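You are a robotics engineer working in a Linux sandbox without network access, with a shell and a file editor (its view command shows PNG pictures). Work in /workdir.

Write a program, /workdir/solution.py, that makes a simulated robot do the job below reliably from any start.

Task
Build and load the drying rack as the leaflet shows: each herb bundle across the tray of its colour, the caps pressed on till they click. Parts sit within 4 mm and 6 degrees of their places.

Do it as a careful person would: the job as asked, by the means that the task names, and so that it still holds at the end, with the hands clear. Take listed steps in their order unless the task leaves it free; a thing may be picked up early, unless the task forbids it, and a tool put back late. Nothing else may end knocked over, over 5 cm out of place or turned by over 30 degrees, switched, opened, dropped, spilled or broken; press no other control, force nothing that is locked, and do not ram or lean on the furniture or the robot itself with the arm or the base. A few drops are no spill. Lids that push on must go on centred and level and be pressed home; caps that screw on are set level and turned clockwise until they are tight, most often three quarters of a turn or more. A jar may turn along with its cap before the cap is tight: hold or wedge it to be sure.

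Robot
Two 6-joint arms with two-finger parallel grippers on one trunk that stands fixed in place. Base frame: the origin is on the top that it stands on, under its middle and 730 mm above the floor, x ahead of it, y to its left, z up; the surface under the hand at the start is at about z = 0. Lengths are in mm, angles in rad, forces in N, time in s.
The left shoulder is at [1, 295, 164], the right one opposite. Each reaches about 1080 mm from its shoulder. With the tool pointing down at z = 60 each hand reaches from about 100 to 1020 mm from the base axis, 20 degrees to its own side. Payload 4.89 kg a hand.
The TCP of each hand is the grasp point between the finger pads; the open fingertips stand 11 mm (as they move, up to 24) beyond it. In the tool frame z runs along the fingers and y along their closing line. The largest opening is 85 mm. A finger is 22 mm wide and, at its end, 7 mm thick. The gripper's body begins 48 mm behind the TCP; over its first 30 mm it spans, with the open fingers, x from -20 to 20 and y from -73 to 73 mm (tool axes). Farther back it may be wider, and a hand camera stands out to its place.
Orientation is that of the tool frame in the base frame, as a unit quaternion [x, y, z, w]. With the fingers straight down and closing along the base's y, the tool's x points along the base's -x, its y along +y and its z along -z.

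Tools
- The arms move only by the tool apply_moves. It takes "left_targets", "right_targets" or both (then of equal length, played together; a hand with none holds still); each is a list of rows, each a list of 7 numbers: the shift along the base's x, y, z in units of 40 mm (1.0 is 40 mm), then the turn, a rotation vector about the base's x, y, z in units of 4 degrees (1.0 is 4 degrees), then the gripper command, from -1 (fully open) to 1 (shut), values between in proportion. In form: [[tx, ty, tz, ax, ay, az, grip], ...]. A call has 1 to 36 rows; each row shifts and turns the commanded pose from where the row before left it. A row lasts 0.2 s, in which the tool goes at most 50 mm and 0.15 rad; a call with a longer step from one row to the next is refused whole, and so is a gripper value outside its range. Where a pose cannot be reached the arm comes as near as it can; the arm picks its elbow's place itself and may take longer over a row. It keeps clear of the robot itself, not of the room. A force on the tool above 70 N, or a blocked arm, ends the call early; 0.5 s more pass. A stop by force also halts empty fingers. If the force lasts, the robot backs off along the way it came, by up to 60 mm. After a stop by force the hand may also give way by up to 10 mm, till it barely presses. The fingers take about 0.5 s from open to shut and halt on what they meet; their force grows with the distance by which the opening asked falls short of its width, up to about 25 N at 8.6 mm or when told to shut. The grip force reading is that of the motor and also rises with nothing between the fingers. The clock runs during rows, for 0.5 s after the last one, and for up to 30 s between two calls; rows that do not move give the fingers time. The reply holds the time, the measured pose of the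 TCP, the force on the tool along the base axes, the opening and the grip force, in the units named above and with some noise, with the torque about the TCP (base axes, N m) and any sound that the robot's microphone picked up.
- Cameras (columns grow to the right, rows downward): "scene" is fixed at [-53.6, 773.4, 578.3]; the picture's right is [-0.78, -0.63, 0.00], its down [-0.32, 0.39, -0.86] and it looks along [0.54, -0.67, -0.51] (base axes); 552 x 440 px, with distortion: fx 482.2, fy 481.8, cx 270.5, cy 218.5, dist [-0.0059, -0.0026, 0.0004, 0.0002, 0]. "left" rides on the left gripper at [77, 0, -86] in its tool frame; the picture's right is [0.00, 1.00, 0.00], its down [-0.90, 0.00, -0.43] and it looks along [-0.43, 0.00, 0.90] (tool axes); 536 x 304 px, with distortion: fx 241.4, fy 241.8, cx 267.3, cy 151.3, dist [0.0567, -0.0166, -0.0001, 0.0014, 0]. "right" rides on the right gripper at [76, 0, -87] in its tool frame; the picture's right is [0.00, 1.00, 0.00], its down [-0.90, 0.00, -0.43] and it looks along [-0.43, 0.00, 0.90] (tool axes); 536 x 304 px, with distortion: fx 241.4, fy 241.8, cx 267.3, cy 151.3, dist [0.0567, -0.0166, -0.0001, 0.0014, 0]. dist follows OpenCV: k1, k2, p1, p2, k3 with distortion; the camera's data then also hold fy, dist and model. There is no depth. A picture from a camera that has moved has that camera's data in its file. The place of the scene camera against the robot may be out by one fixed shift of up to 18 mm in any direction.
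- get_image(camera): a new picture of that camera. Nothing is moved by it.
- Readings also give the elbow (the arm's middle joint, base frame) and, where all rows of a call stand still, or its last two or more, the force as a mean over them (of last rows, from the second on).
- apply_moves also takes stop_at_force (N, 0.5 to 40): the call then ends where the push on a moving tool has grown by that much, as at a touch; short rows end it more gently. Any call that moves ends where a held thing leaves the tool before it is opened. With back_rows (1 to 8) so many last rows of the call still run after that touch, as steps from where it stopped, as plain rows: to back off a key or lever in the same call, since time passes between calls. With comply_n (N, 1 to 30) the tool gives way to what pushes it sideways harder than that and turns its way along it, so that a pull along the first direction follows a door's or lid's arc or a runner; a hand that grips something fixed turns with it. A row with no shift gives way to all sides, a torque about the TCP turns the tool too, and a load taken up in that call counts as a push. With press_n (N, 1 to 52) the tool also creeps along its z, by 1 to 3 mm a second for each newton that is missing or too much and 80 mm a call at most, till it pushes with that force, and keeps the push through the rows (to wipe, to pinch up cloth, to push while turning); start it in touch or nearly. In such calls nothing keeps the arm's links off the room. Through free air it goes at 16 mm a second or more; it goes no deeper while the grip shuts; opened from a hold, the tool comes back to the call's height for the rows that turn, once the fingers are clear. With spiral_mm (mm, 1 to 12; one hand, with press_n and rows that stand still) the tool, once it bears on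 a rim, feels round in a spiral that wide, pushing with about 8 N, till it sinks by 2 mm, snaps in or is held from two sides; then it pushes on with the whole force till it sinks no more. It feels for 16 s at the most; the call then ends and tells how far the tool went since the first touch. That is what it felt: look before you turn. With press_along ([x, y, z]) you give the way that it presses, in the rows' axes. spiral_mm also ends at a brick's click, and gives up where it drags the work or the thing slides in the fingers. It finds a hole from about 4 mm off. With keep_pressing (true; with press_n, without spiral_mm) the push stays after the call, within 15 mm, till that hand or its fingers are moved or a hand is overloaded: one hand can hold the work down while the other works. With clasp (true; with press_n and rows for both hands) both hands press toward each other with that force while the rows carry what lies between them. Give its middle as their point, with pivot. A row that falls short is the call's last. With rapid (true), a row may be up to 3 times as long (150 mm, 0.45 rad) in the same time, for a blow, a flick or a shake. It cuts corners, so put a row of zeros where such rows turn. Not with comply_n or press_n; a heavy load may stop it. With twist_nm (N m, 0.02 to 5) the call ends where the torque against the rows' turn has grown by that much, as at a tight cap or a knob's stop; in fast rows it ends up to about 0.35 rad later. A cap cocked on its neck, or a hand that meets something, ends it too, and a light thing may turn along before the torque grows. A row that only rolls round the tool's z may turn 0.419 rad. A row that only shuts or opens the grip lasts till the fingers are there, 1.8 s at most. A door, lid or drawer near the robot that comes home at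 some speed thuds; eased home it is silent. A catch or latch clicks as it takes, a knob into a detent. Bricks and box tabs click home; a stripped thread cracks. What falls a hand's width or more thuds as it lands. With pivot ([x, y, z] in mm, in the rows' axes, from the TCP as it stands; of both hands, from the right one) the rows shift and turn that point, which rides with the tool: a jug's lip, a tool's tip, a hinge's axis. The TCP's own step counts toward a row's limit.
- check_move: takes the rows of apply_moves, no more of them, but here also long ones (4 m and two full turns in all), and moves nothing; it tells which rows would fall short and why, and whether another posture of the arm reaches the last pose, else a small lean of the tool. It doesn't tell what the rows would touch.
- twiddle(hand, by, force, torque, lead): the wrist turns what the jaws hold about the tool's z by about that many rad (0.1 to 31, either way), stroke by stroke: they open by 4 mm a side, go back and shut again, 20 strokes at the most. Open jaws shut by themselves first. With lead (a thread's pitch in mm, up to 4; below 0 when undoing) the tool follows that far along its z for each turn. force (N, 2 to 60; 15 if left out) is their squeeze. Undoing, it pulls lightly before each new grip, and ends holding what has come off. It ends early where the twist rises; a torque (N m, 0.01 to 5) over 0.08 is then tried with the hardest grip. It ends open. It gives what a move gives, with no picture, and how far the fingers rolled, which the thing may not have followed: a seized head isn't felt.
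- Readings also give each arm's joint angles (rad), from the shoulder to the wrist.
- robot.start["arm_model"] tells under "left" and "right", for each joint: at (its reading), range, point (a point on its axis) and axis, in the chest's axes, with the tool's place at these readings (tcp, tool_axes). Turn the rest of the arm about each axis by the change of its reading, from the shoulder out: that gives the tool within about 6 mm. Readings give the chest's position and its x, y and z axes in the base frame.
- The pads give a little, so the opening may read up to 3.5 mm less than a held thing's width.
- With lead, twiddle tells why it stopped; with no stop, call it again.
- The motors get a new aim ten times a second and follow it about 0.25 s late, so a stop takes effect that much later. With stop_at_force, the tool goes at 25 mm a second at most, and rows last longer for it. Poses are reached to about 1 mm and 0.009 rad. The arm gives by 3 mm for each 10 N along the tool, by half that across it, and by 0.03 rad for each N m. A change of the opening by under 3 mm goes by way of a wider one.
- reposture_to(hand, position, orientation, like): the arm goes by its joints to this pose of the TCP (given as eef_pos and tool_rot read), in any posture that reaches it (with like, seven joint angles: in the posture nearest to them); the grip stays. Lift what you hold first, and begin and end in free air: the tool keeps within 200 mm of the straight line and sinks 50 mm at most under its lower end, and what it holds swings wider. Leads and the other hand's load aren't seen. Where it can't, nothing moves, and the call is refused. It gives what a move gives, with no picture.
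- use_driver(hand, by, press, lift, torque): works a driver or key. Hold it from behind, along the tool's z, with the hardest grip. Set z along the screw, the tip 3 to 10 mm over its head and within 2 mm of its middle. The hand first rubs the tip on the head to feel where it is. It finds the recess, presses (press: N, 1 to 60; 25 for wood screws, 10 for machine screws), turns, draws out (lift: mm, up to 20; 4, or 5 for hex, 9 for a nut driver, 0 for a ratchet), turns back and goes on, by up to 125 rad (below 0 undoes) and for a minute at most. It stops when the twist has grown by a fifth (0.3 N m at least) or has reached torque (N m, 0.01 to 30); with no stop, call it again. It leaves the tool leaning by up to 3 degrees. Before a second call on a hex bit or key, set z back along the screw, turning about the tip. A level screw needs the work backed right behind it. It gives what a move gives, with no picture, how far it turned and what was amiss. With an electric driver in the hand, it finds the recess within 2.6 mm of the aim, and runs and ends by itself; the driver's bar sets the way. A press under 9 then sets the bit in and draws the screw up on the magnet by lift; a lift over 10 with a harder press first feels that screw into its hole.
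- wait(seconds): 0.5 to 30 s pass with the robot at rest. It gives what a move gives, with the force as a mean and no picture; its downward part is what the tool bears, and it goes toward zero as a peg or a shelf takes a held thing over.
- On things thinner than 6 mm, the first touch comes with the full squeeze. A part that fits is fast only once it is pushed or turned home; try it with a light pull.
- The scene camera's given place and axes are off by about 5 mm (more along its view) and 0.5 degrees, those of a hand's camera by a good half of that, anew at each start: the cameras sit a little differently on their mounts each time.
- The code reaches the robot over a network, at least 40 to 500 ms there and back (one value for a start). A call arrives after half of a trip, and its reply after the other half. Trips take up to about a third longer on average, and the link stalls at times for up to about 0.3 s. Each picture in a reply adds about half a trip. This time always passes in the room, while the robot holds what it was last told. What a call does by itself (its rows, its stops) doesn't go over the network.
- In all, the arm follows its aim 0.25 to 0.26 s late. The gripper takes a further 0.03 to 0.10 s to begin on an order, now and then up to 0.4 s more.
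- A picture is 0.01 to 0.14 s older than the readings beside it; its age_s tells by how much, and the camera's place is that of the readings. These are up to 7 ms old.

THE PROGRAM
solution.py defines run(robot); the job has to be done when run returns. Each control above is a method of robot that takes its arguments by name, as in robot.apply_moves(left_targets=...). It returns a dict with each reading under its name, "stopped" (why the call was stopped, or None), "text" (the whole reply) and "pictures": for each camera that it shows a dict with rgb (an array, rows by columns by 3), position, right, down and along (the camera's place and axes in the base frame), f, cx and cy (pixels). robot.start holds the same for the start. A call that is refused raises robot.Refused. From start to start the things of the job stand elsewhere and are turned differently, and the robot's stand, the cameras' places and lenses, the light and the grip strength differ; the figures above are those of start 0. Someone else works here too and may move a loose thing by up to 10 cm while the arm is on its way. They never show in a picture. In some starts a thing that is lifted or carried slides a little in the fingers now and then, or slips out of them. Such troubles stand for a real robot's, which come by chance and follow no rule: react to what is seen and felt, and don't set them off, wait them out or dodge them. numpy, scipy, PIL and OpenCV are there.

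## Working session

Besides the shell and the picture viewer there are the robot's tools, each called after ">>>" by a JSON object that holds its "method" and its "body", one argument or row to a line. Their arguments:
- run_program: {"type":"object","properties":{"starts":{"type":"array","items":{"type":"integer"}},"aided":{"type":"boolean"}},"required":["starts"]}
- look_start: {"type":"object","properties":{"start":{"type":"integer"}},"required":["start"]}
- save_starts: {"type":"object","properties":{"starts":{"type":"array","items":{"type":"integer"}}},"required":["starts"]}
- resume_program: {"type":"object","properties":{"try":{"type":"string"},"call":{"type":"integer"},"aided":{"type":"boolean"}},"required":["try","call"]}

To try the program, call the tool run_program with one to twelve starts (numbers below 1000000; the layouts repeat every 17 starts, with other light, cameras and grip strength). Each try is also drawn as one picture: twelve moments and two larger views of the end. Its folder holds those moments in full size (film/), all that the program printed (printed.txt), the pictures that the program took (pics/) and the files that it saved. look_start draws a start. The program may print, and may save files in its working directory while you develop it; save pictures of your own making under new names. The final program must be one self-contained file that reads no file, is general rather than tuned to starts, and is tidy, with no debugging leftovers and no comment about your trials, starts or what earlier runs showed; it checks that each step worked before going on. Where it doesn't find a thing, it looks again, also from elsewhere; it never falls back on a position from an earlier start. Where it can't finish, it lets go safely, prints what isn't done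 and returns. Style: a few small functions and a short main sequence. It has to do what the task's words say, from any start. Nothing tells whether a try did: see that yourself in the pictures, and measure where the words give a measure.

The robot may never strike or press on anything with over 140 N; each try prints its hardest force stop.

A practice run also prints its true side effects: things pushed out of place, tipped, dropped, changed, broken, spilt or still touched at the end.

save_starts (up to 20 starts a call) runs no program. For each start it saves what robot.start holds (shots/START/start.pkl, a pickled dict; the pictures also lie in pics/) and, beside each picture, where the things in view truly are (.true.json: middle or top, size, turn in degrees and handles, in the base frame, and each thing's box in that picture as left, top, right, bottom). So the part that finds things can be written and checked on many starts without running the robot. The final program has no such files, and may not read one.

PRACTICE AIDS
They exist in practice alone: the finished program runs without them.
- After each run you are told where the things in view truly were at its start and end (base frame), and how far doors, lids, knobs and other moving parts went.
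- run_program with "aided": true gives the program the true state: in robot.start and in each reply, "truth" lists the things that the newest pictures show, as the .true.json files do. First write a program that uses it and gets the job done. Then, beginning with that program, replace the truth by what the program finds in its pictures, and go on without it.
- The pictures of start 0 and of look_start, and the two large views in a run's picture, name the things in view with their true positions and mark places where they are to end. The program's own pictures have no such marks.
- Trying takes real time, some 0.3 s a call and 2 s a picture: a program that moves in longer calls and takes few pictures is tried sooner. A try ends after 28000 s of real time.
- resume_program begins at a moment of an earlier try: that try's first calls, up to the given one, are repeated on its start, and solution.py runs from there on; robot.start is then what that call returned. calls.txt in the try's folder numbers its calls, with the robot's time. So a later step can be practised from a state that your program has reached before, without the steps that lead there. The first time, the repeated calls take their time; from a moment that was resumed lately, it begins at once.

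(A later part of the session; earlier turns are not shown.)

>>> {"method": "run_program", "body": {
  "starts": [0,1,3,4,11,13],
  "aided": true
}}

```text
start 0: the program ran to its end; ended at 1189 s after 701 calls; force stops 0; side effects: none; picture: runs/014_start0/film.png
truly, at the start (base frame, mm): rack foot middle [437.0, -48.0, 16.0], turned 75.0 degrees; ladder side middle [438.0, 187.0, 121.0], turned -90.0 degrees; top rail middle [377.0, 424.0, 6.0], turned -94.0 degrees; ladder side middle [438.0, 123.0, 121.0], turned -90.0 degrees; top rail middle [619.0, 373.0, 6.0], turned -136.0 degrees; green drying tray middle [256.0, -213.0, 12.0], turned -171.0 degrees; mint bundle middle [454.0, -323.0, 9.0], turned 164.0 degrees; yellow drying tray middle [250.0, 349.0, 12.0], turned -171.0 degrees; chamomile bundle middle [628.0, -336.0, 9.0], turned 23.0 degrees; red drying tray middle [258.0, -484.0, 12.0], turned 48.0 degrees; rose bundle middle [410.0, -223.0, 9.0], turned 111.0 degrees; purple drying tray middle [197.0, -36.0, 12.0], turned -158.0 degrees; lavender bundle middle [565.0, -459.0, 9.0], turned -166.0 degrees; drying sign middle [438.0, 253.0, 54.0], turned 0.0 degrees; dowel cap middle [479.0, -263.0, 9.0], turned -155.0 degrees; dowel cap middle [326.0, -99.0, 9.0], turned -72.0 degrees
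truly, at the end (base frame, mm): rack foot middle [400.0, -46.0, 16.0], turned 32.0 degrees; ladder side middle [460.0, -8.0, 121.0], turned -148.0 degrees; top rail middle [382.0, -17.0, 219.0], turned -148.0 degrees; ladder side middle [340.0, -84.0, 121.0], turned -148.0 degrees; top rail middle [418.0, -75.0, 219.0], turned -148.0 degrees; green drying tray middle [410.0, -60.0, 58.0], turned 32.0 degrees; mint bundle middle [411.0, -47.0, 59.0], turned 29.0 degrees; yellow drying tray middle [410.0, -59.0, 100.0], turned 32.0 degrees; chamomile bundle middle [405.0, -47.0, 101.0], turned 33.0 degrees; red drying tray middle [410.0, -59.0, 142.0], turned 32.0 degrees; rose bundle middle [408.0, -48.0, 143.0], turned -147.0 degrees; purple drying tray middle [411.0, -60.0, 184.0], turned 33.0 degrees; lavender bundle middle [411.0, -46.0, 185.0], turned 31.0 degrees; drying sign middle [382.0, -16.0, 246.0], turned 32.0 degrees; dowel cap middle [357.0, -113.0, 234.0], turned -158.0 degrees; dowel cap middle [442.0, 21.0, 234.0], turned -69.0 degrees
Trying again: the yellow tray is not where it was
The rack is built and loaded.

start 1: the program ran to its end; ended at 540 s after 320 calls; force stops 0; side effects: none; picture: runs/014_start1/film.png
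truly, at the start (base frame, mm): rack foot middle [374.0, -103.0, 16.0], turned -74.0 degrees; ladder side middle [438.0, 137.0, 121.0], turned -90.0 degrees; top rail middle [398.0, 321.0, 6.0], turned 82.0 degrees; ladder side middle [438.0, 73.0, 121.0], turned -90.0 degrees; top rail middle [545.0, 297.0, 6.0], turned 162.0 degrees; green drying tray middle [213.0, -250.0, 12.0], turned -90.0 degrees; mint bundle middle [445.0, -451.0, 9.0], turned -103.0 degrees; yellow drying tray middle [234.0, 214.0, 12.0], turned 57.0 degrees; chamomile bundle middle [481.0, -308.0, 9.0], turned -108.0 degrees; red drying tray middle [232.0, -484.0, 12.0], turned 14.0 degrees; rose bundle middle [325.0, -311.0, 9.0], turned 94.0 degrees; purple drying tray middle [173.0, -4.0, 12.0], turned -138.0 degrees; lavender bundle middle [560.0, -558.0, 9.0], turned -64.0 degrees; drying sign middle [438.0, 203.0, 54.0], turned 0.0 degrees; dowel cap middle [529.0, -465.0, 9.0], turned 122.0 degrees; dowel cap middle [362.0, -463.0, 9.0], turned -136.0 degrees
truly, at the end (base frame, mm): rack foot middle [374.0, -103.0, 16.0], turned -74.0 degrees; ladder side middle [393.0, -171.0, 121.0], turned -75.0 degrees; top rail middle [408.0, -93.0, 219.0], turned 106.0 degrees; ladder side middle [355.0, -34.0, 121.0], turned -75.0 degrees; top rail middle [342.0, -112.0, 219.0], turned 105.0 degrees; green drying tray middle [213.0, -250.0, 12.0], turned -90.0 degrees; mint bundle middle [445.0, -451.0, 9.0], turned -103.0 degrees; yellow drying tray middle [234.0, 214.0, 12.0], turned 57.0 degrees; chamomile bundle middle [481.0, -308.0, 9.0], turned -108.0 degrees; red drying tray middle [232.0, -484.0, 12.0], turned 14.0 degrees; rose bundle middle [325.0, -311.0, 9.0], turned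 94.0 degrees; purple drying tray middle [173.0, -4.0, 12.0], turned -138.0 degrees; lavender bundle middle [560.0, -558.0, 9.0], turned -64.0 degrees; drying sign middle [438.0, 203.0, 54.0], turned 0.0 degrees; dowel cap middle [426.0, -162.0, 234.0], turned 132.0 degrees; dowel cap middle [322.0, -43.0, 234.0], turned -132.0 degrees
Trying again: the cap is not where it was
Not finished: not found: cap

start 3: the program ran to its end; ended at 214 s after 128 calls; force stops 0; side effects: none; picture: runs/014_start3/film.png
truly, at the start (base frame, mm): rack foot middle [305.0, 4.0, 16.0], turned 1.0 degrees; ladder side middle [438.0, 237.0, 121.0], turned -90.0 degrees; top rail middle [523.0, 410.0, 6.0], turned -87.0 degrees; ladder side middle [438.0, 173.0, 121.0], turned -90.0 degrees; top rail middle [418.0, 484.0, 6.0], turned -75.0 degrees; mint bundle middle [629.0, -312.0, 9.0], turned -40.0 degrees; yellow drying tray middle [280.0, 414.0, 12.0], turned -90.0 degrees; chamomile bundle middle [478.0, -264.0, 9.0], turned 25.0 degrees; red drying tray middle [256.0, -404.0, 12.0], turned 69.0 degrees; rose bundle middle [470.0, 23.0, 9.0], turned -103.0 degrees; purple drying tray middle [108.0, 167.0, 12.0], turned -105.0 degrees; lavender bundle middle [443.0, -416.0, 9.0], turned 103.0 degrees; drying sign middle [438.0, 303.0, 54.0], turned 0.0 degrees; dowel cap middle [502.0, -85.0, 9.0], turned -156.0 degrees; dowel cap middle [581.0, -389.0, 9.0], turned -115.0 degrees; rack leaflet middle [632.0, 5.0, 133.0], turned -90.0 degrees
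truly, at the end (base frame, mm): rack foot middle [305.0, 4.0, 16.0], turned 1.0 degrees; ladder side middle [410.0, -103.0, 28.0], turned 125.0 degrees; top rail middle [523.0, 410.0, 6.0], turned -87.0 degrees; ladder side middle [234.0, 2.0, 121.0], turned -179.0 degrees; top rail middle [418.0, 484.0, 6.0], turned -75.0 degrees; green drying tray middle [236.0, -190.0, 12.0], turned -102.0 degrees; mint bundle middle [629.0, -312.0, 9.0], turned -40.0 degrees; yellow drying tray middle [280.0, 414.0, 12.0], turned -90.0 degrees; chamomile bundle middle [478.0, -264.0, 9.0], turned 25.0 degrees; red drying tray middle [256.0, -404.0, 12.0], turned 69.0 degrees; rose bundle middle [486.0, 21.0, 9.0], turned -86.0 degrees; purple drying tray middle [108.0, 167.0, 12.0], turned -105.0 degrees; lavender bundle middle [443.0, -416.0, 9.0], turned 103.0 degrees; drying sign middle [438.0, 303.0, 54.0], turned 0.0 degrees; dowel cap middle [515.0, -86.0, 9.0], turned -133.0 degrees; dowel cap middle [581.0, -389.0, 9.0], turned -115.0 degrees
Trying again: the ladder side slipped out of the fingers
CRASH

start 4: the program ran to its end; ended at 796 s after 460 calls; force stops 0; side effects: none; picture: runs/014_start4/film.png
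truly, at the start (base frame, mm): rack foot middle [397.0, 29.0, 16.0], turned -87.0 degrees; ladder side middle [438.0, 237.0, 121.0], turned -90.0 degrees; top rail middle [489.0, 348.0, 6.0], turned 4.0 degrees; ladder side middle [438.0, 173.0, 121.0], turned -90.0 degrees; top rail middle [473.0, 454.0, 6.0], turned -134.0 degrees; green drying tray middle [148.0, -208.0, 12.0], turned 41.0 degrees; mint bundle middle [537.0, -257.0, 9.0], turned -176.0 degrees; yellow drying tray middle [275.0, 438.0, 12.0], turned 134.0 degrees; chamomile bundle middle [479.0, -160.0, 9.0], turned -100.0 degrees; red drying tray middle [215.0, -426.0, 12.0], turned 132.0 degrees; rose bundle middle [224.0, -65.0, 9.0], turned -12.0 degrees; purple drying tray middle [169.0, 157.0, 12.0], turned -43.0 degrees; lavender bundle middle [323.0, -181.0, 9.0], turned 80.0 degrees; drying sign middle [438.0, 303.0, 54.0], turned 0.0 degrees; dowel cap middle [613.0, -284.0, 9.0], turned -6.0 degrees; dowel cap middle [518.0, -351.0, 9.0], turned 50.0 degrees
truly, at the end (base frame, mm): rack foot middle [397.0, 29.0, 16.0], turned -86.0 degrees; ladder side middle [401.0, -42.0, 121.0], turned -86.0 degrees; top rail middle [431.0, 31.0, 219.0], turned 93.0 degrees; ladder side middle [393.0, 99.0, 121.0], turned -86.0 degrees; top rail middle [363.0, 26.0, 219.0], turned -87.0 degrees; green drying tray middle [472.0, -395.0, 12.0], turned -61.0 degrees; mint bundle middle [483.0, -389.0, 13.0], turned 119.0 degrees; yellow drying tray middle [275.0, 438.0, 12.0], turned 134.0 degrees; chamomile bundle middle [479.0, -160.0, 9.0], turned -100.0 degrees; red drying tray middle [215.0, -426.0, 12.0], turned 132.0 degrees; rose bundle middle [224.0, -65.0, 9.0], turned -12.0 degrees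; purple drying tray middle [169.0, 157.0, 12.0], turned -43.0 degrees; lavender bundle middle [323.0, -181.0, 9.0], turned 80.0 degrees; drying sign middle [438.0, 303.0, 54.0], turned 0.0 degrees; dowel cap middle [435.0, -40.0, 234.0], turned -38.0 degrees; dowel cap middle [359.0, 97.0, 234.0], turned 56.0 degrees
Trying again: the fingers did not get the cap
Trying again: the right arm did not get through: stopped in row 2 (right hand): the arm was blocked (forearm on something outside); the commanded pose is now the measured one
Trying again: the right arm did not get through: stopped in row 31 (right hand): the arm was blocked (forearm on something outside); the commanded pose is now the measured one
Trying again: the right arm did not get through: stopped in row 2 (right hand): the arm was blocked (forearm on something outside); the commanded pose is now the measured one
Not finished: the right arm did not get through: stopped in row 2 (right hand): the arm was blocked (forearm on something outside); the commanded pose is now the measured one

start 11: the program ran to its end; ended at 965 s after 513 calls; force stops 0; side effects: dryer herb chamomile is still touched; picture: runs/014_start11/film.png
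truly, at the start (base frame, mm): rack foot middle [374.0, -62.0, 16.0], turned 172.0 degrees; ladder side middle [438.0, 137.0, 121.0], turned -90.0 degrees; top rail middle [300.0, 399.0, 6.0], turned -150.0 degrees; ladder side middle [438.0, 73.0, 121.0], turned -90.0 degrees; top rail middle [501.0, 306.0, 6.0], turned -51.0 degrees; green drying tray middle [224.0, -276.0, 12.0], turned -129.0 degrees; mint bundle middle [478.0, -590.0, 9.0], turned 72.0 degrees; yellow drying tray middle [264.0, 239.0, 12.0], turned 175.0 degrees; chamomile bundle middle [396.0, -294.0, 9.0], turned -170.0 degrees; red drying tray middle [209.0, -549.0, 12.0], turned 70.0 degrees; rose bundle middle [657.0, -415.0, 9.0], turned -152.0 degrees; purple drying tray middle [242.0, 92.0, 12.0], turned -178.0 degrees; lavender bundle middle [420.0, -467.0, 9.0], turned -74.0 degrees; drying sign middle [438.0, 203.0, 54.0], turned 0.0 degrees; dowel cap middle [482.0, -199.0, 9.0], turned 0.0 degrees; dowel cap middle [668.0, -324.0, 9.0], turned 51.0 degrees
truly, at the end (base frame, mm): rack foot middle [374.0, -62.0, 16.0], turned 172.0 degrees; ladder side middle [304.0, -51.0, 121.0], turned -8.0 degrees; top rail middle [369.0, -96.0, 219.0], turned 171.0 degrees; ladder side middle [444.0, -72.0, 121.0], turned -8.0 degrees; top rail middle [379.0, -28.0, 219.0], turned -9.0 degrees; green drying tray middle [376.0, -45.0, 58.0], turned 172.0 degrees; mint bundle middle [374.0, -58.0, 59.0], turned -7.0 degrees; yellow drying tray middle [452.0, 320.0, 12.0], turned -177.0 degrees; chamomile bundle middle [451.0, 309.0, 84.0], turned -177.0 degrees; red drying tray middle [209.0, -549.0, 12.0], turned 70.0 degrees; rose bundle middle [657.0, -415.0, 9.0], turned -152.0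 degrees; purple drying tray middle [242.0, 92.0, 12.0], turned -178.0 degrees; lavender bundle middle [420.0, -467.0, 9.0], turned -74.0 degrees; drying sign middle [438.0, 203.0, 54.0], turned 0.0 degrees; dowel cap middle [449.0, -39.0, 234.0], turned -6.0 degrees; dowel cap middle [439.0, -106.0, 234.0], turned 52.0 degrees
Trying again: the yellow tray is not where it was
Trying again: the yellow tray is not where it was
Trying again: the yellow tray is not where it was
Not finished: the yellow tray is not where it was

start 13: the program ran to its end; ended at 1129 s after 641 calls; force stops 0; side effects: none; picture: runs/014_start13/film.png
truly, at the start (base frame, mm): rack foot middle [418.0, -70.0, 16.0], turned -178.0 degrees; ladder side middle [438.0, 137.0, 121.0], turned -90.0 degrees; top rail middle [581.0, 332.0, 6.0], turned 132.0 degrees; ladder side middle [438.0, 73.0, 121.0], turned -90.0 degrees; top rail middle [463.0, 368.0, 6.0], turned 95.0 degrees; green drying tray middle [202.0, -170.0, 12.0], turned 138.0 degrees; mint bundle middle [688.0, -444.0, 9.0], turned 107.0 degrees; yellow drying tray middle [241.0, 332.0, 12.0], turned 85.0 degrees; chamomile bundle middle [406.0, -394.0, 9.0], turned 20.0 degrees; red drying tray middle [239.0, -508.0, 12.0], turned -127.0 degrees; rose bundle middle [418.0, -306.0, 9.0], turned 19.0 degrees; purple drying tray middle [268.0, 109.0, 12.0], turned -89.0 degrees; lavender bundle middle [495.0, -553.0, 9.0], turned -157.0 degrees; drying sign middle [438.0, 203.0, 54.0], turned 0.0 degrees; dowel cap middle [613.0, -343.0, 9.0], turned 164.0 degrees; dowel cap middle [457.0, -245.0, 9.0], turned -178.0 degrees
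truly, at the end (base frame, mm): rack foot middle [418.0, -70.0, 16.0], turned -178.0 degrees; ladder side middle [347.0, -74.0, 121.0], turned -177.0 degrees; top rail middle [419.0, -105.0, 219.0], turned -177.0 degrees; ladder side middle [489.0, -67.0, 121.0], turned -178.0 degrees; top rail middle [416.0, -37.0, 219.0], turned -177.0 degrees; green drying tray middle [418.0, -51.0, 58.0], turned -177.0 degrees; yellow drying tray middle [418.0, -55.0, 100.0], turned -177.0 degrees; chamomile bundle middle [426.0, -66.0, 101.0], turned -175.0 degrees; red drying tray middle [419.0, -53.0, 142.0], turned -178.0 degrees; rose bundle middle [420.0, -67.0, 143.0], turned 2.0 degrees; purple drying tray middle [417.0, -53.0, 184.0], turned -178.0 degrees; lavender bundle middle [419.0, -65.0, 185.0], turned -176.0 degrees; drying sign middle [419.0, -105.0, 246.0], turned -177.0 degrees; dowel cap middle [490.0, -101.0, 234.0], turned 122.0 degrees; dowel cap middle [348.0, -108.0, 234.0], turned 115.0 degrees; dowel cap middle [345.0, -40.0, 234.0], turned -66.0 degrees
Trying again: the fingers met something at the red tray
The rack is built and loaded.
```

```bash
cd /workdir/runs; grep -v STATE 014_start0/log.txt | cut -c1-210 | awk 'NR>17'
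```

```text
[61 129s]   find cap 1 OK [0.84, 0.75] 0.64 [328.3 -98.8   0.  149.7] err [2.3 0.2 0. ] yaw 41.7 truetilt 0 d001_find
[68 139s]   grasp cap right [  0.    0.   27.5  30.    0.  180. ] w 17.6
[73 147s]   touch 3 True [-112.4  137.3   -0.6   73.3    0.1   -0.1] [ 0.4  0.6 -0.5] 17.6
[79 158s]   find foot 1 OK [0.9, 0.97] 0.46 [437.5 -47.6   0.   75.5] err [ 0.5  0.4 -0. ] yaw 0.5 truetilt 0 d002_find
[84 166s]   grasp foot right [-85.7   0.   50.5 -90.    0.  180. ] w 18.8
[91 179s]   find foot 1 OK [0.92, 0.97] 0.48 [401.1 -44.9   0.   32.4] err [ 1.1  1.1 -0. ] yaw 0.4 truetilt 0 d003_find
[96 196s]   find ladder side 1 OK  0.64 [438.2 122.5   6.   90. ] err [ 0.2 -0.5 -0.5] yaw 0.0 truetilt 0 d004_find
[103 206s]   grasp ladder side left [   0.     0.   206.5   90.     0.  -180. ] w 9.9
[108 213s]   rack 0.55 [-1.2 -0.5 -0.6] err [ 0.3  0.1 -0. ] yaw -0.2 truetilt 0 
[108 213s]   load 0.68 [ 0.1  0.4 -0.3 -0.  -0.1  0.1] err [ 0.3 -0.9 -0.1] yaw -0.4 truetilt 0 w 9.9 d005_load
[112 219s]   touch 3 True [-71.6  -0.6   5.8   0.4   0.2   0. ] [-0.4  0.7  1. ] 9.9
[113 220s]   touch 6 True [-71.6  -0.4   5.7   0.4   0.2   0. ] [0.2 0.2 0.4] 9.9
[119 229s]   find ladder side 1 OK  0.66 [438.4 186.4   6.   89.6] err [ 0.4 -0.6 -0.5] yaw -0.4 truetilt 0 d006_find
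[124 237s]   grasp ladder side left [   0.     0.   206.5   90.     0.  -180. ] w 9.9
[132 247s]   rack 0.46 [-0.2  0.3 -0.1] err [-0.   0.3 -0. ] yaw -0.4 truetilt 0 
[132 247s]   load 0.69 [-0.4  1.6 -0.4  0.1 -0.1  0.7] err [ 0.3 -0.3 -0.1] yaw 0.3 truetilt 0 w 9.5 d007_load
[136 252s]   touch 3 True [72.4 -1.4 32.   0.2 -0.2  0. ] [0.5 0.  0. ] 9.5
[139 256s]   touch 3 True [71.8  0.6 31.5  0.2 -0.   0.1] [-0.1 -0.7 -0.9] 9.5
[143 262s]   touch 3 True [71.2 -0.1  5.9  0.2  0.1  0. ] [-0.6 -0.9  1.3] 9.5
[144 263s]   touch 6 True [71.5  0.2  5.9  0.2 -0.   0.1] [-0.1 -0.2  0.3] 9.5
[150 280s]   find top rail 1 OK [0.92, 1.0] 0.79 [377.4 423.8   0.   85.6] err [ 0.4 -0.2 -0. ] yaw -0.4 truetilt 0 d008_find
[157 291s]   grasp top rail left [  0.   0.  26. 180.   0. 180.] w 19.9
[164 303s]   rack 0.56 [-0.1 -0.4  0.2] err [ 0.1 -0.1 -0. ] yaw -0.2 truetilt 0 
[164 303s]   load 0.73 [-0.3 -0.3 -0.6 -0.  -0.2 -0. ] err [-0.5 -0.2 -0.6] yaw -0.2 truetilt 0 w 19.9 d009_load
[166 306s]   touch 3 True [ -0.2  34.1 232.5  -0.   -0.7  -0.3] [-0.2 -0.3  0. ] 19.9
[172 314s]   touch 3 True [ -1.8  34.5 212.6  -0.    0.   -0.3] [0.3 0.  0.5] 19.9
[173 315s]   touch 6 True [ -1.5  34.3 212.4  -0.   -0.1  -0.4] [-0.1 -0.3  1.1] 19.9
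[179 328s]   find top rail 1 OK [0.82, 1.0] 0.59 [ 618.2  372.4    0.  -136.2] err [-0.8 -0.6  0. ] yaw -0.2 truetilt 0 d010_find
[188 340s]   grasp top rail left [  0.   0.  26. 180.   0. 180.] w 20.1
[193 349s]   rack 0.62 [-0.3  0.3  0.3] err [-0.3  0.  -0. ] yaw 0.1 truetilt 0 
[193 349s]   load 0.73 [ 1.4 -0.1 -0.2 -0.1  0.1 -0. ] err [-0.9 -0.2 -1. ] yaw -0.1 truetilt 0 w 20.1 d011_load
[198 357s]   touch 3 True [  -0.4  -34.8  212.3 -179.8   -0.4   -0.1] [0.6 0.1 0.2] 20.1
[199 358s]   touch 6 True [  -0.5  -34.9  212.3 -179.8   -0.4   -0.1] [ 0.3 -0.1  1. ] 20.1
[206 378s]   find cap 1 OK [0.91, 0.75] 0.6 [ 486.  -448.2    0.   120.6] err [   7.  -185.2   -0. ] yaw -84.4 truetilt 0 d012_find
[216 392s]   grasp cap right [  0.    0.   27.5  60.    0.  180. ] w 17.9
[224 403s]   rack 0.64 [ 1.8 -0.3 -0.2] err [ 1.3  0.7 -0. ] yaw -0.1 truetilt 0 
[224 403s]   load 0.65 [ 0.   0.1 -0.3 -0.  -0.1  0.2] err [ 48.2  65.7 249.3] yaw 44.9 truetilt 0 w 17.9 d013_load
[229 410s]   touch 3 True [-70.3  34.  226.  120.   -0.1   0.2] [-0.9  0.   0. ] 17.9
[230 411s]    reply: heard: snap
[230 411s]   touch 6 True [-70.   34.2 224.7 120.1  -0.1   0.2] [ 0.5 -0.3 -0.3] 17.9
[236 422s]   find cap 1 OK [0.8, 0.79] 0.7 [ 276.6 -121.7    0.   148.3] err [ 1.6  0.3 -0. ] yaw 41.3 truetilt 0 d014_find
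[245 434s]   grasp cap right [  2.4   4.2  29.3  60.   12.  180. ] w 17.7
[252 444s]   rack 0.6 [-0.2 -0.5  0.1] err [ 1.4  0.2 -0. ] yaw 0.0 truetilt 0 
[252 444s]   load 0.57 [ 0.2  0.4 -0.  -0.  -0.1  0.2] err [ 0.8  0.9 -0.4] yaw 40.9 truetilt 0 w 17.7 d015_load
[256 449s]   touch 3 True [ 70.6  34.4 226.  120.3  -0.   -0.2] [-0.8 -0.2  0.9] 17.7
[257 451s]    reply: heard: snap
[257 451s]   touch 6 True [ 70.   34.5 225.1 120.3  -0.   -0.2] [-0.1 -0.3 -0.6] 17.7
[263 462s]   find cap 1 OK [0.9, 0.75] 0.68 [ 481.1 -262.2    0.    93.2] err [2.1 0.8 0. ] yaw 68.2 truetilt 0 d016_find
[272 474s]   grasp cap right [  0.    0.   27.5 120.    0.  180. ] w 17.7
[280 485s]   rack 0.59 [ 0.2 -0.2 -0.4] err [ 1.7  0.1 -0. ] yaw -0.4 truetilt 0 
[280 485s]   load 0.62 [-0.2  0.3 -0.2  0.   0.2  0.4] err [ 2.2  1.4 -0.5] yaw 69.4 truetilt 1 w 17.7 d017_load
[282 488s]   touch 3 True [-70.7 -33.8 225.7  60.3  -0.1   0.1] [-0.4  0.3  0.5] 17.7
[283 490s]    reply: heard: snap
[283 490s]   touch 6 True [-70.4 -34.  224.6  60.3   0.    0.1] [-0.9  0.  -1. ] 17.7
[289 499s]   find cap 1 OK [0.89, 0.75] 0.67 [ 489.8 -204.4    0.    60. ] err [ 131.8  -91.4 -225. ] yaw 38.0 truetilt 0 d018_find
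[298 512s]   grasp cap right [  0.    0.   27.5 150.    0.  180. ] w 18.2
[305 522s]   rack 0.57 [-0.4 -0.4  0.6] err [ 1.6 -0.4 -0. ] yaw 0.2 truetilt 0 
[305 522s]   load 0.61 [-0.5  0.2 -0.6  0.   0.2  0.1] err [ 37.5 -59.5  23.5] yaw -49.2 truetilt 0 w 18.2 d019_load
[310 528s]   touch 3 True [ 71.2 -33.5 226.6  30.    0.1  -0. ] [-0.3  1.2  0.8] 18.2
[311 529s]    reply: heard: snap
[311 529s]   touch 6 True [ 70.7 -33.5 225.4  30.    0.1  -0. ] [ 0.   0.1 -0.7] 18.2
[317 539s]   find mint bundle 1 OK [0.94, 1.0] 0.61 [ 454.6 -322.1    0.   164.5] err [ 0.6  0.9 -0.5] yaw 0.5 truetilt 0 d020_find
[327 554s]   grasp mint bundle right [  0.    0.   26.5  -0.    0.  180. ] w 32.1
[331 559s]   find green tray 1 OK [0.66, 0.75] 0.23 [ 257.1 -212.8    0.  -170.3] err [ 1.1  0.2 -0. ] yaw 0.7 truetilt 0 d021_find
[334 564s]   touch 3 True [-213.5  -74.4    3.7  157.5    0.1   -0.3] [ 1.2 -0.1  0.2] 32.1
[340 570s]   find green tray 1 OK [0.71, 0.98] 0.21 [ 257.1 -212.7    0.  -170.4] err [ 1.1  0.3 -0. ] yaw 0.6 truetilt 0 d022_find
[340 570s]   find mint bundle 1 OK [0.95, 1.0] 0.21 [ 260.4 -223.5    3.  -169.5] err [ 0.4 -0.5 -1.5] yaw 0.5 truetilt 0 d023_find
[343 576s]   rack 0.5 [-0.3  1.6 -0.6] err [ 0.5  0.8 -0. ] yaw -0.4 truetilt 0 d024_rack
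[347 587s]   find green tray 1 OK [0.74, 0.82] 0.25 [ 257.1 -213.7    0.  -170.6] err [ 1.1 -0.7 -0. ] yaw 0.4 truetilt 0 d025_find
[354 597s]   grasp green tray right [  -0.   -60.3   27.9  -90.    26.  -180. ] w 15.6
[359 609s]   load 0.43 [ 0.1  0.3 -1.7 -0.  -0.  -1.5] err [-0.8  1.4 -1.6] yaw 0.6 truetilt 0 w 15.6 d026_load
[361 617s]   touch 2.5 False [  0.6 -17.6  55.9  -0.    0.1  -0.2] [ 0.2  0.3 -1.7] 15.6
[362 618s]   touch 3 False [  1.  -16.1  46.7  -0.    0.2  -0.1] [-0.7 -0.3 -1. ] 15.6
[368 625s]   rack 0.43 [ 1.1 -0.2  0.6] err [ 1.5  1.2 -0. ] yaw 0.2 truetilt 0 d027_rack
[368 625s]   find green tray 1 OK [0.76, 0.56] 0.35 [411.5 -61.4  47.   31.7] err [ 1.5 -1.4  1. ] yaw -0.3 truetilt 0 d028_find
[374 640s]   find yellow tray 1 OK [0.75, 1.0] 0.39 [ 249.7  348.9    0.  -170.9] err [-0.3 -0.1 -0. ] yaw 0.1 truetilt 0 d029_find
[382 651s]   grasp yellow tray left [-61.    6.   29.5 -90.    0.  180. ] w 6.0
[388 665s]   touch 3 True [-73.4 238.8   0.2 -27.6  -0.1   0.4] [0.  0.  0.2] 6.0
[395 680s]   find chamomile bundle 1 OK [0.6, 1.0] 0.39 [ 627.6 -336.7    0.    23.6] err [-0.4 -0.7 -0.5] yaw 0.6 truetilt 0 d030_find
[405 694s]   grasp chamomile bundle right [ -6.1   0.   28.5 180.   15.  180. ] w 32.0
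[409 703s]   find yellow tray 1 OK [0.46, 0.83] 0.25 [214.6 117.4   0.    4.4] err [1.6 0.4 0. ] yaw -0.6 truetilt 0 d031_find
[413 709s]   touch 3 True [-67.5 248.3   3.9 -28.    0.    0.1] [-0.4  0.2  0.4] 32.0
[419 715s]   find yellow tray 1 OK [0.49, 0.97] 0.21 [214.5 117.4   0.    4.4] err [ 1.5 -0.6  0. ] yaw -0.6 truetilt 0 d032_find
[419 715s]   find chamomile bundle 1 OK [0.61, 1.0] 0.21 [208.  128.9   3.    4.7] err [-5.  -0.1 -1.5] yaw 0.7 truetilt 0 d033_find
[425 731s]   find chamomile bundle 1 OK [0.57, 1.0] 0.21 [208.4 128.7   3.    5.4] err [-4.6 -0.3 -1.5] yaw 1.4 truetilt 0 d034_find
[434 744s]   grasp chamomile bundle left [  0.    0.   26.5 180.    0.  180. ] w 31.8
[438 748s]   find yellow tray 1 NO [0.4, 0.73] 0.27 [214.5 117.4   0.    4.4] err [ 1.5 -0.6  0. ] yaw -0.6 truetilt 0 d035_find
[438 748s] PRINT Trying again: the yellow tray is not where it was
[446 759s]   touch 3 True [-71.  249.6   2.3 -26.7   0.1   0. ] [-0.1  1.   0.7] 31.8
[483 822s]   rack 0.47 [-0.   0.1 -0.2] err [ 1.4  1.2 -0. ] yaw 0.0 truetilt 0 d036_rack
[486 827s]   find yellow tray 1 OK [0.64, 0.82] 0.34 [214.4 118.6   0.    4.4] err [1.4 0.6 0. ] yaw -0.6 truetilt 0 d037_find
[495 840s]   grasp yellow tray right [  -0.   -60.3   27.9  -90.    26.  -180. ] w 16.2
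[499 847s]   load 0.61 [ 0.2  0.3  0.4 -0.  -0.1  0.3] err [0.3 0.9 0. ] yaw -0.2 truetilt 0 w 16.2 d038_load
[504 858s]   touch 2.5 False [ -0.7 -14.8  97.7  -0.2  -0.2   0.1] [ 0.4 -0.3  0.4] 16.2
[505 859s]   touch 3 False [  1.3 -15.3  88.6  -0.2  -0.2   0.1] [-0.8 -0.1  0.2] 16.2
[511 866s]   rack 0.48 [ 0.1 -0.5  0.5] err [1.8 0.9 0. ] yaw 0.5 truetilt 0 d039_rack
[511 866s]   find yellow tray 1 OK [0.57, 0.56] 0.38 [411.5 -59.3  89.   32.4] err [ 1.5 -0.3  1. ] yaw 0.4 truetilt 0 d040_find
[515 876s]   find red tray 1 OK [0.9, 0.87] 0.24 [ 260.  -483.7    0.    48. ] err [ 2.   0.3 -0. ] yaw -0.0 truetilt 0 d041_find
[524 889s]   grasp red tray right [  61.    -0.1   31.5   90.   -15.  -180. ] w 6.1
[531 901s]   touch 3 True [-130.1 -300.4   -0.5  -12.8    0.4    0.1] [-0.8 -0.4  0.6] 6.1
[537 912s]   find rose bundle 1 OK [0.69, 1.0] 0.24 [ 410.6 -221.6    0.   110.3] err [ 0.6  1.4 -0.5] yaw -0.7 truetilt 0 d042_find
[544 924s]   grasp rose bundle right [  0.    0.   26.5 180.    0.  180. ] w 31.9
[549 936s]   find red tray 1 OK [0.58, 0.74] 0.24 [ 453.7 -368.2    0.    19.8] err [ 0.7 -0.2  0. ] yaw -0.2 truetilt 0 d043_find
[552 942s]   touch 3 True [-126.4 -290.2    4.3  167.6    0.2   -0.3] [ 1.   0.  -0.2] 31.9
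[558 947s]   find red tray 1 OK [0.52, 0.98] 0.23 [ 453.7 -368.2    0.    19.9] err [ 0.7 -0.2  0. ] yaw -0.1 truetilt 0 d044_find
[558 947s]   find rose bundle 1 OK [0.54, 1.0] 0.23 [ 450.4 -358.3    3.  -159.4] err [-1.6 -0.3 -1.5] yaw 0.6 truetilt 0 d045_find
[562 959s]   rack 0.53 [-0.1  0.4 -0.1] err [1.4 1.2 0. ] yaw 0.4 truetilt 0 d046_rack
[565 964s]   find red tray 1 OK [0.94, 0.82] 0.23 [ 452.9 -368.7    0.    20.7] err [-0.1 -0.7  0. ] yaw 0.7 truetilt 0 d047_find
[573 976s]   grasp red tray right [  -0.   -57.3   27.7  -90.    18.  -180. ] w 15.9
[577 981s]   load 0.3 [-0.   0.9 -0.5 -0.   0.1 -0. ] err [-0.7  0.1 -0.5] yaw 1.2 truetilt 0 w 15.9 d048_load
[582 992s]   touch 2.5 False [  2.  -17.8 141.4  -0.2  -0.3   0.2] [-0.7 -0.5 -1.1] 15.9
[583 993s]   touch 3 False [  1.6 -16.3 131.4  -0.1  -0.1   0.2] [ 0.1 -0.1 -1. ] 15.9
[589 1000s]   rack 0.51 [ 0.1 -0.7  0. ] err [ 1.9  0.7 -0. ] yaw 0.4 truetilt 0 d049_rack
[589 1000s]   find red tray 1 OK [0.79, 0.62] 0.36 [413.1 -58.7 131.   31.1] err [3.1 0.3 1. ] yaw -0.9 truetilt 0 d050_find
[593 1013s]   find lavender bundle 1 OK [0.69, 1.0] 0.36 [ 566.1 -458.7    0.  -165.6] err [ 1.1  0.3 -0.5] yaw 0.4 truetilt 0 d051_find
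[602 1026s]   grasp lavender bundle right [  0.    0.   26.5 180.    0.  180. ] w 31.7
[607 1042s]   find purple tray 1 OK [0.62, 0.79] 0.27 [ 197.3  -35.9    0.  -158.3] err [ 0.3  0.1 -0. ] yaw -0.3 truetilt 0 d052_find
[612 1050s]   touch 3 True [-169.4  105.7    3.9  169.4   -0.1   -0.2] [-0.4 -0.3  0.5] 31.7
[618 1056s]   find purple tray 1 OK [0.6, 0.99] 0.29 [ 197.3  -35.9    0.  -158.1] err [ 0.3  0.1 -0. ] yaw -0.1 truetilt 0 d053_find
[618 1056s]   find lavender bundle 1 OK [0.6, 1.0] 0.29 [ 203.8  -46.6    3.  -157.3] err [ 2.8  1.4 -1.5] yaw 0.7 truetilt 0 d054_find
[621 1058s]   find lavender bundle 1 OK [0.62, 1.0] 0.29 [ 204.   -46.4    3.  -157.6] err [ 3.   1.6 -1.5] yaw 0.4 truetilt 0 d055_find
[629 1070s]   grasp lavender bundle right [  0.    0.   26.5 180.    0.  180. ] w 31.9
[633 1073s]   find purple tray 1 OK [0.61, 0.79] 0.27 [ 197.3  -35.8    0.  -158.4] err [ 0.3  0.2 -0. ] yaw -0.4 truetilt 0 d056_find
[637 1080s]   touch 3 True [-170.3  106.1    2.6  169.4   -0.1   -0.1] [ 0.7 -0.5  0.6] 31.9
[643 1086s]   find purple tray 1 OK [0.63, 0.98] 0.28 [ 197.3  -35.6    0.  -158.2] err [ 0.3  0.4 -0. ] yaw -0.2 truetilt 0 d057_find
[643 1086s]   find lavender bundle 1 OK [0.59, 1.0] 0.28 [ 201.8  -46.7    3.  -157.9] err [ 3.8  1.3 -1.5] yaw 0.1 truetilt 0 d058_find
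[646 1092s]   rack 0.56 [ 0.1  0.  -0.1] err [ 2.   0.8 -0. ] yaw 0.3 truetilt 0 d059_rack
[650 1102s]   find purple tray 1 OK [0.92, 0.82] 0.28 [ 197.2  -36.3    0.  -158.5] err [ 0.2 -0.3 -0. ] yaw -0.5 truetilt 0 d060_find
[656 1111s]   grasp purple tray right [  -0.   -57.3   27.7  -90.    18.  -180. ] w 16.0
[661 1122s]   load 0.41 [ 0.3  1.1 -1.1 -0.1  0.  -0. ] err [-0.4  1.1 -0.2] yaw -0.7 truetilt 0 w 16.0 d061_load
[666 1133s]   touch 2.5 False [  0.5 -14.9 184.4   0.   -0.3   0.1] [-1.  -0.3 -0.9] 16.0
[667 1135s]   touch 3 False [  0.2 -15.5 173.1   0.   -0.3   0.1] [-1.  -0.9 -0.8] 16.0
[673 1142s]   rack 0.53 [ 0.4 -0.1  0. ] err [ 2.4  0.9 -0. ] yaw 0.3 truetilt 0 d062_rack
[673 1142s]   find purple tray 1 OK [0.74, 0.6] 0.52 [414.6 -59.9 173.   32.4] err [3.6 0.1 1. ] yaw -0.6 truetilt 0 d063_find
[678 1153s]   find sign 1 OK  0.78 [437.3 252.4  21.   -0. ] err [-0.7 -0.6 -0. ] yaw -0.0 truetilt 0 d064_find
[685 1163s]   grasp sign left [  0.    0.   67.5 180.    0.  180. ] w 8.0
[691 1172s]   rack 0.61 [-1.8  0.5 -0.2] err [ 0.6  0.4 -0. ] yaw 0.2 truetilt 0 
[691 1172s]   load 0.85 [-1.2 -0.1 -0.5  0.   0.6 -0. ] err [-1.  -0.4  0.3] yaw 0.1 truetilt 0 w 8.0 d065_load
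[696 1179s]   touch 3 True [  0.3  34.6 213.2  -0.1   0.    0. ] [-0.5  0.1 -0.4] 8.0
[697 1180s]   touch 6 True [  0.2  34.6 213.2  -0.1   0.    0. ] [-0.4  0.2  0.6] 8.0
[701 1188s] PRINT The rack is built and loaded.
[701 1188s] real time 1924.5826163291931
```

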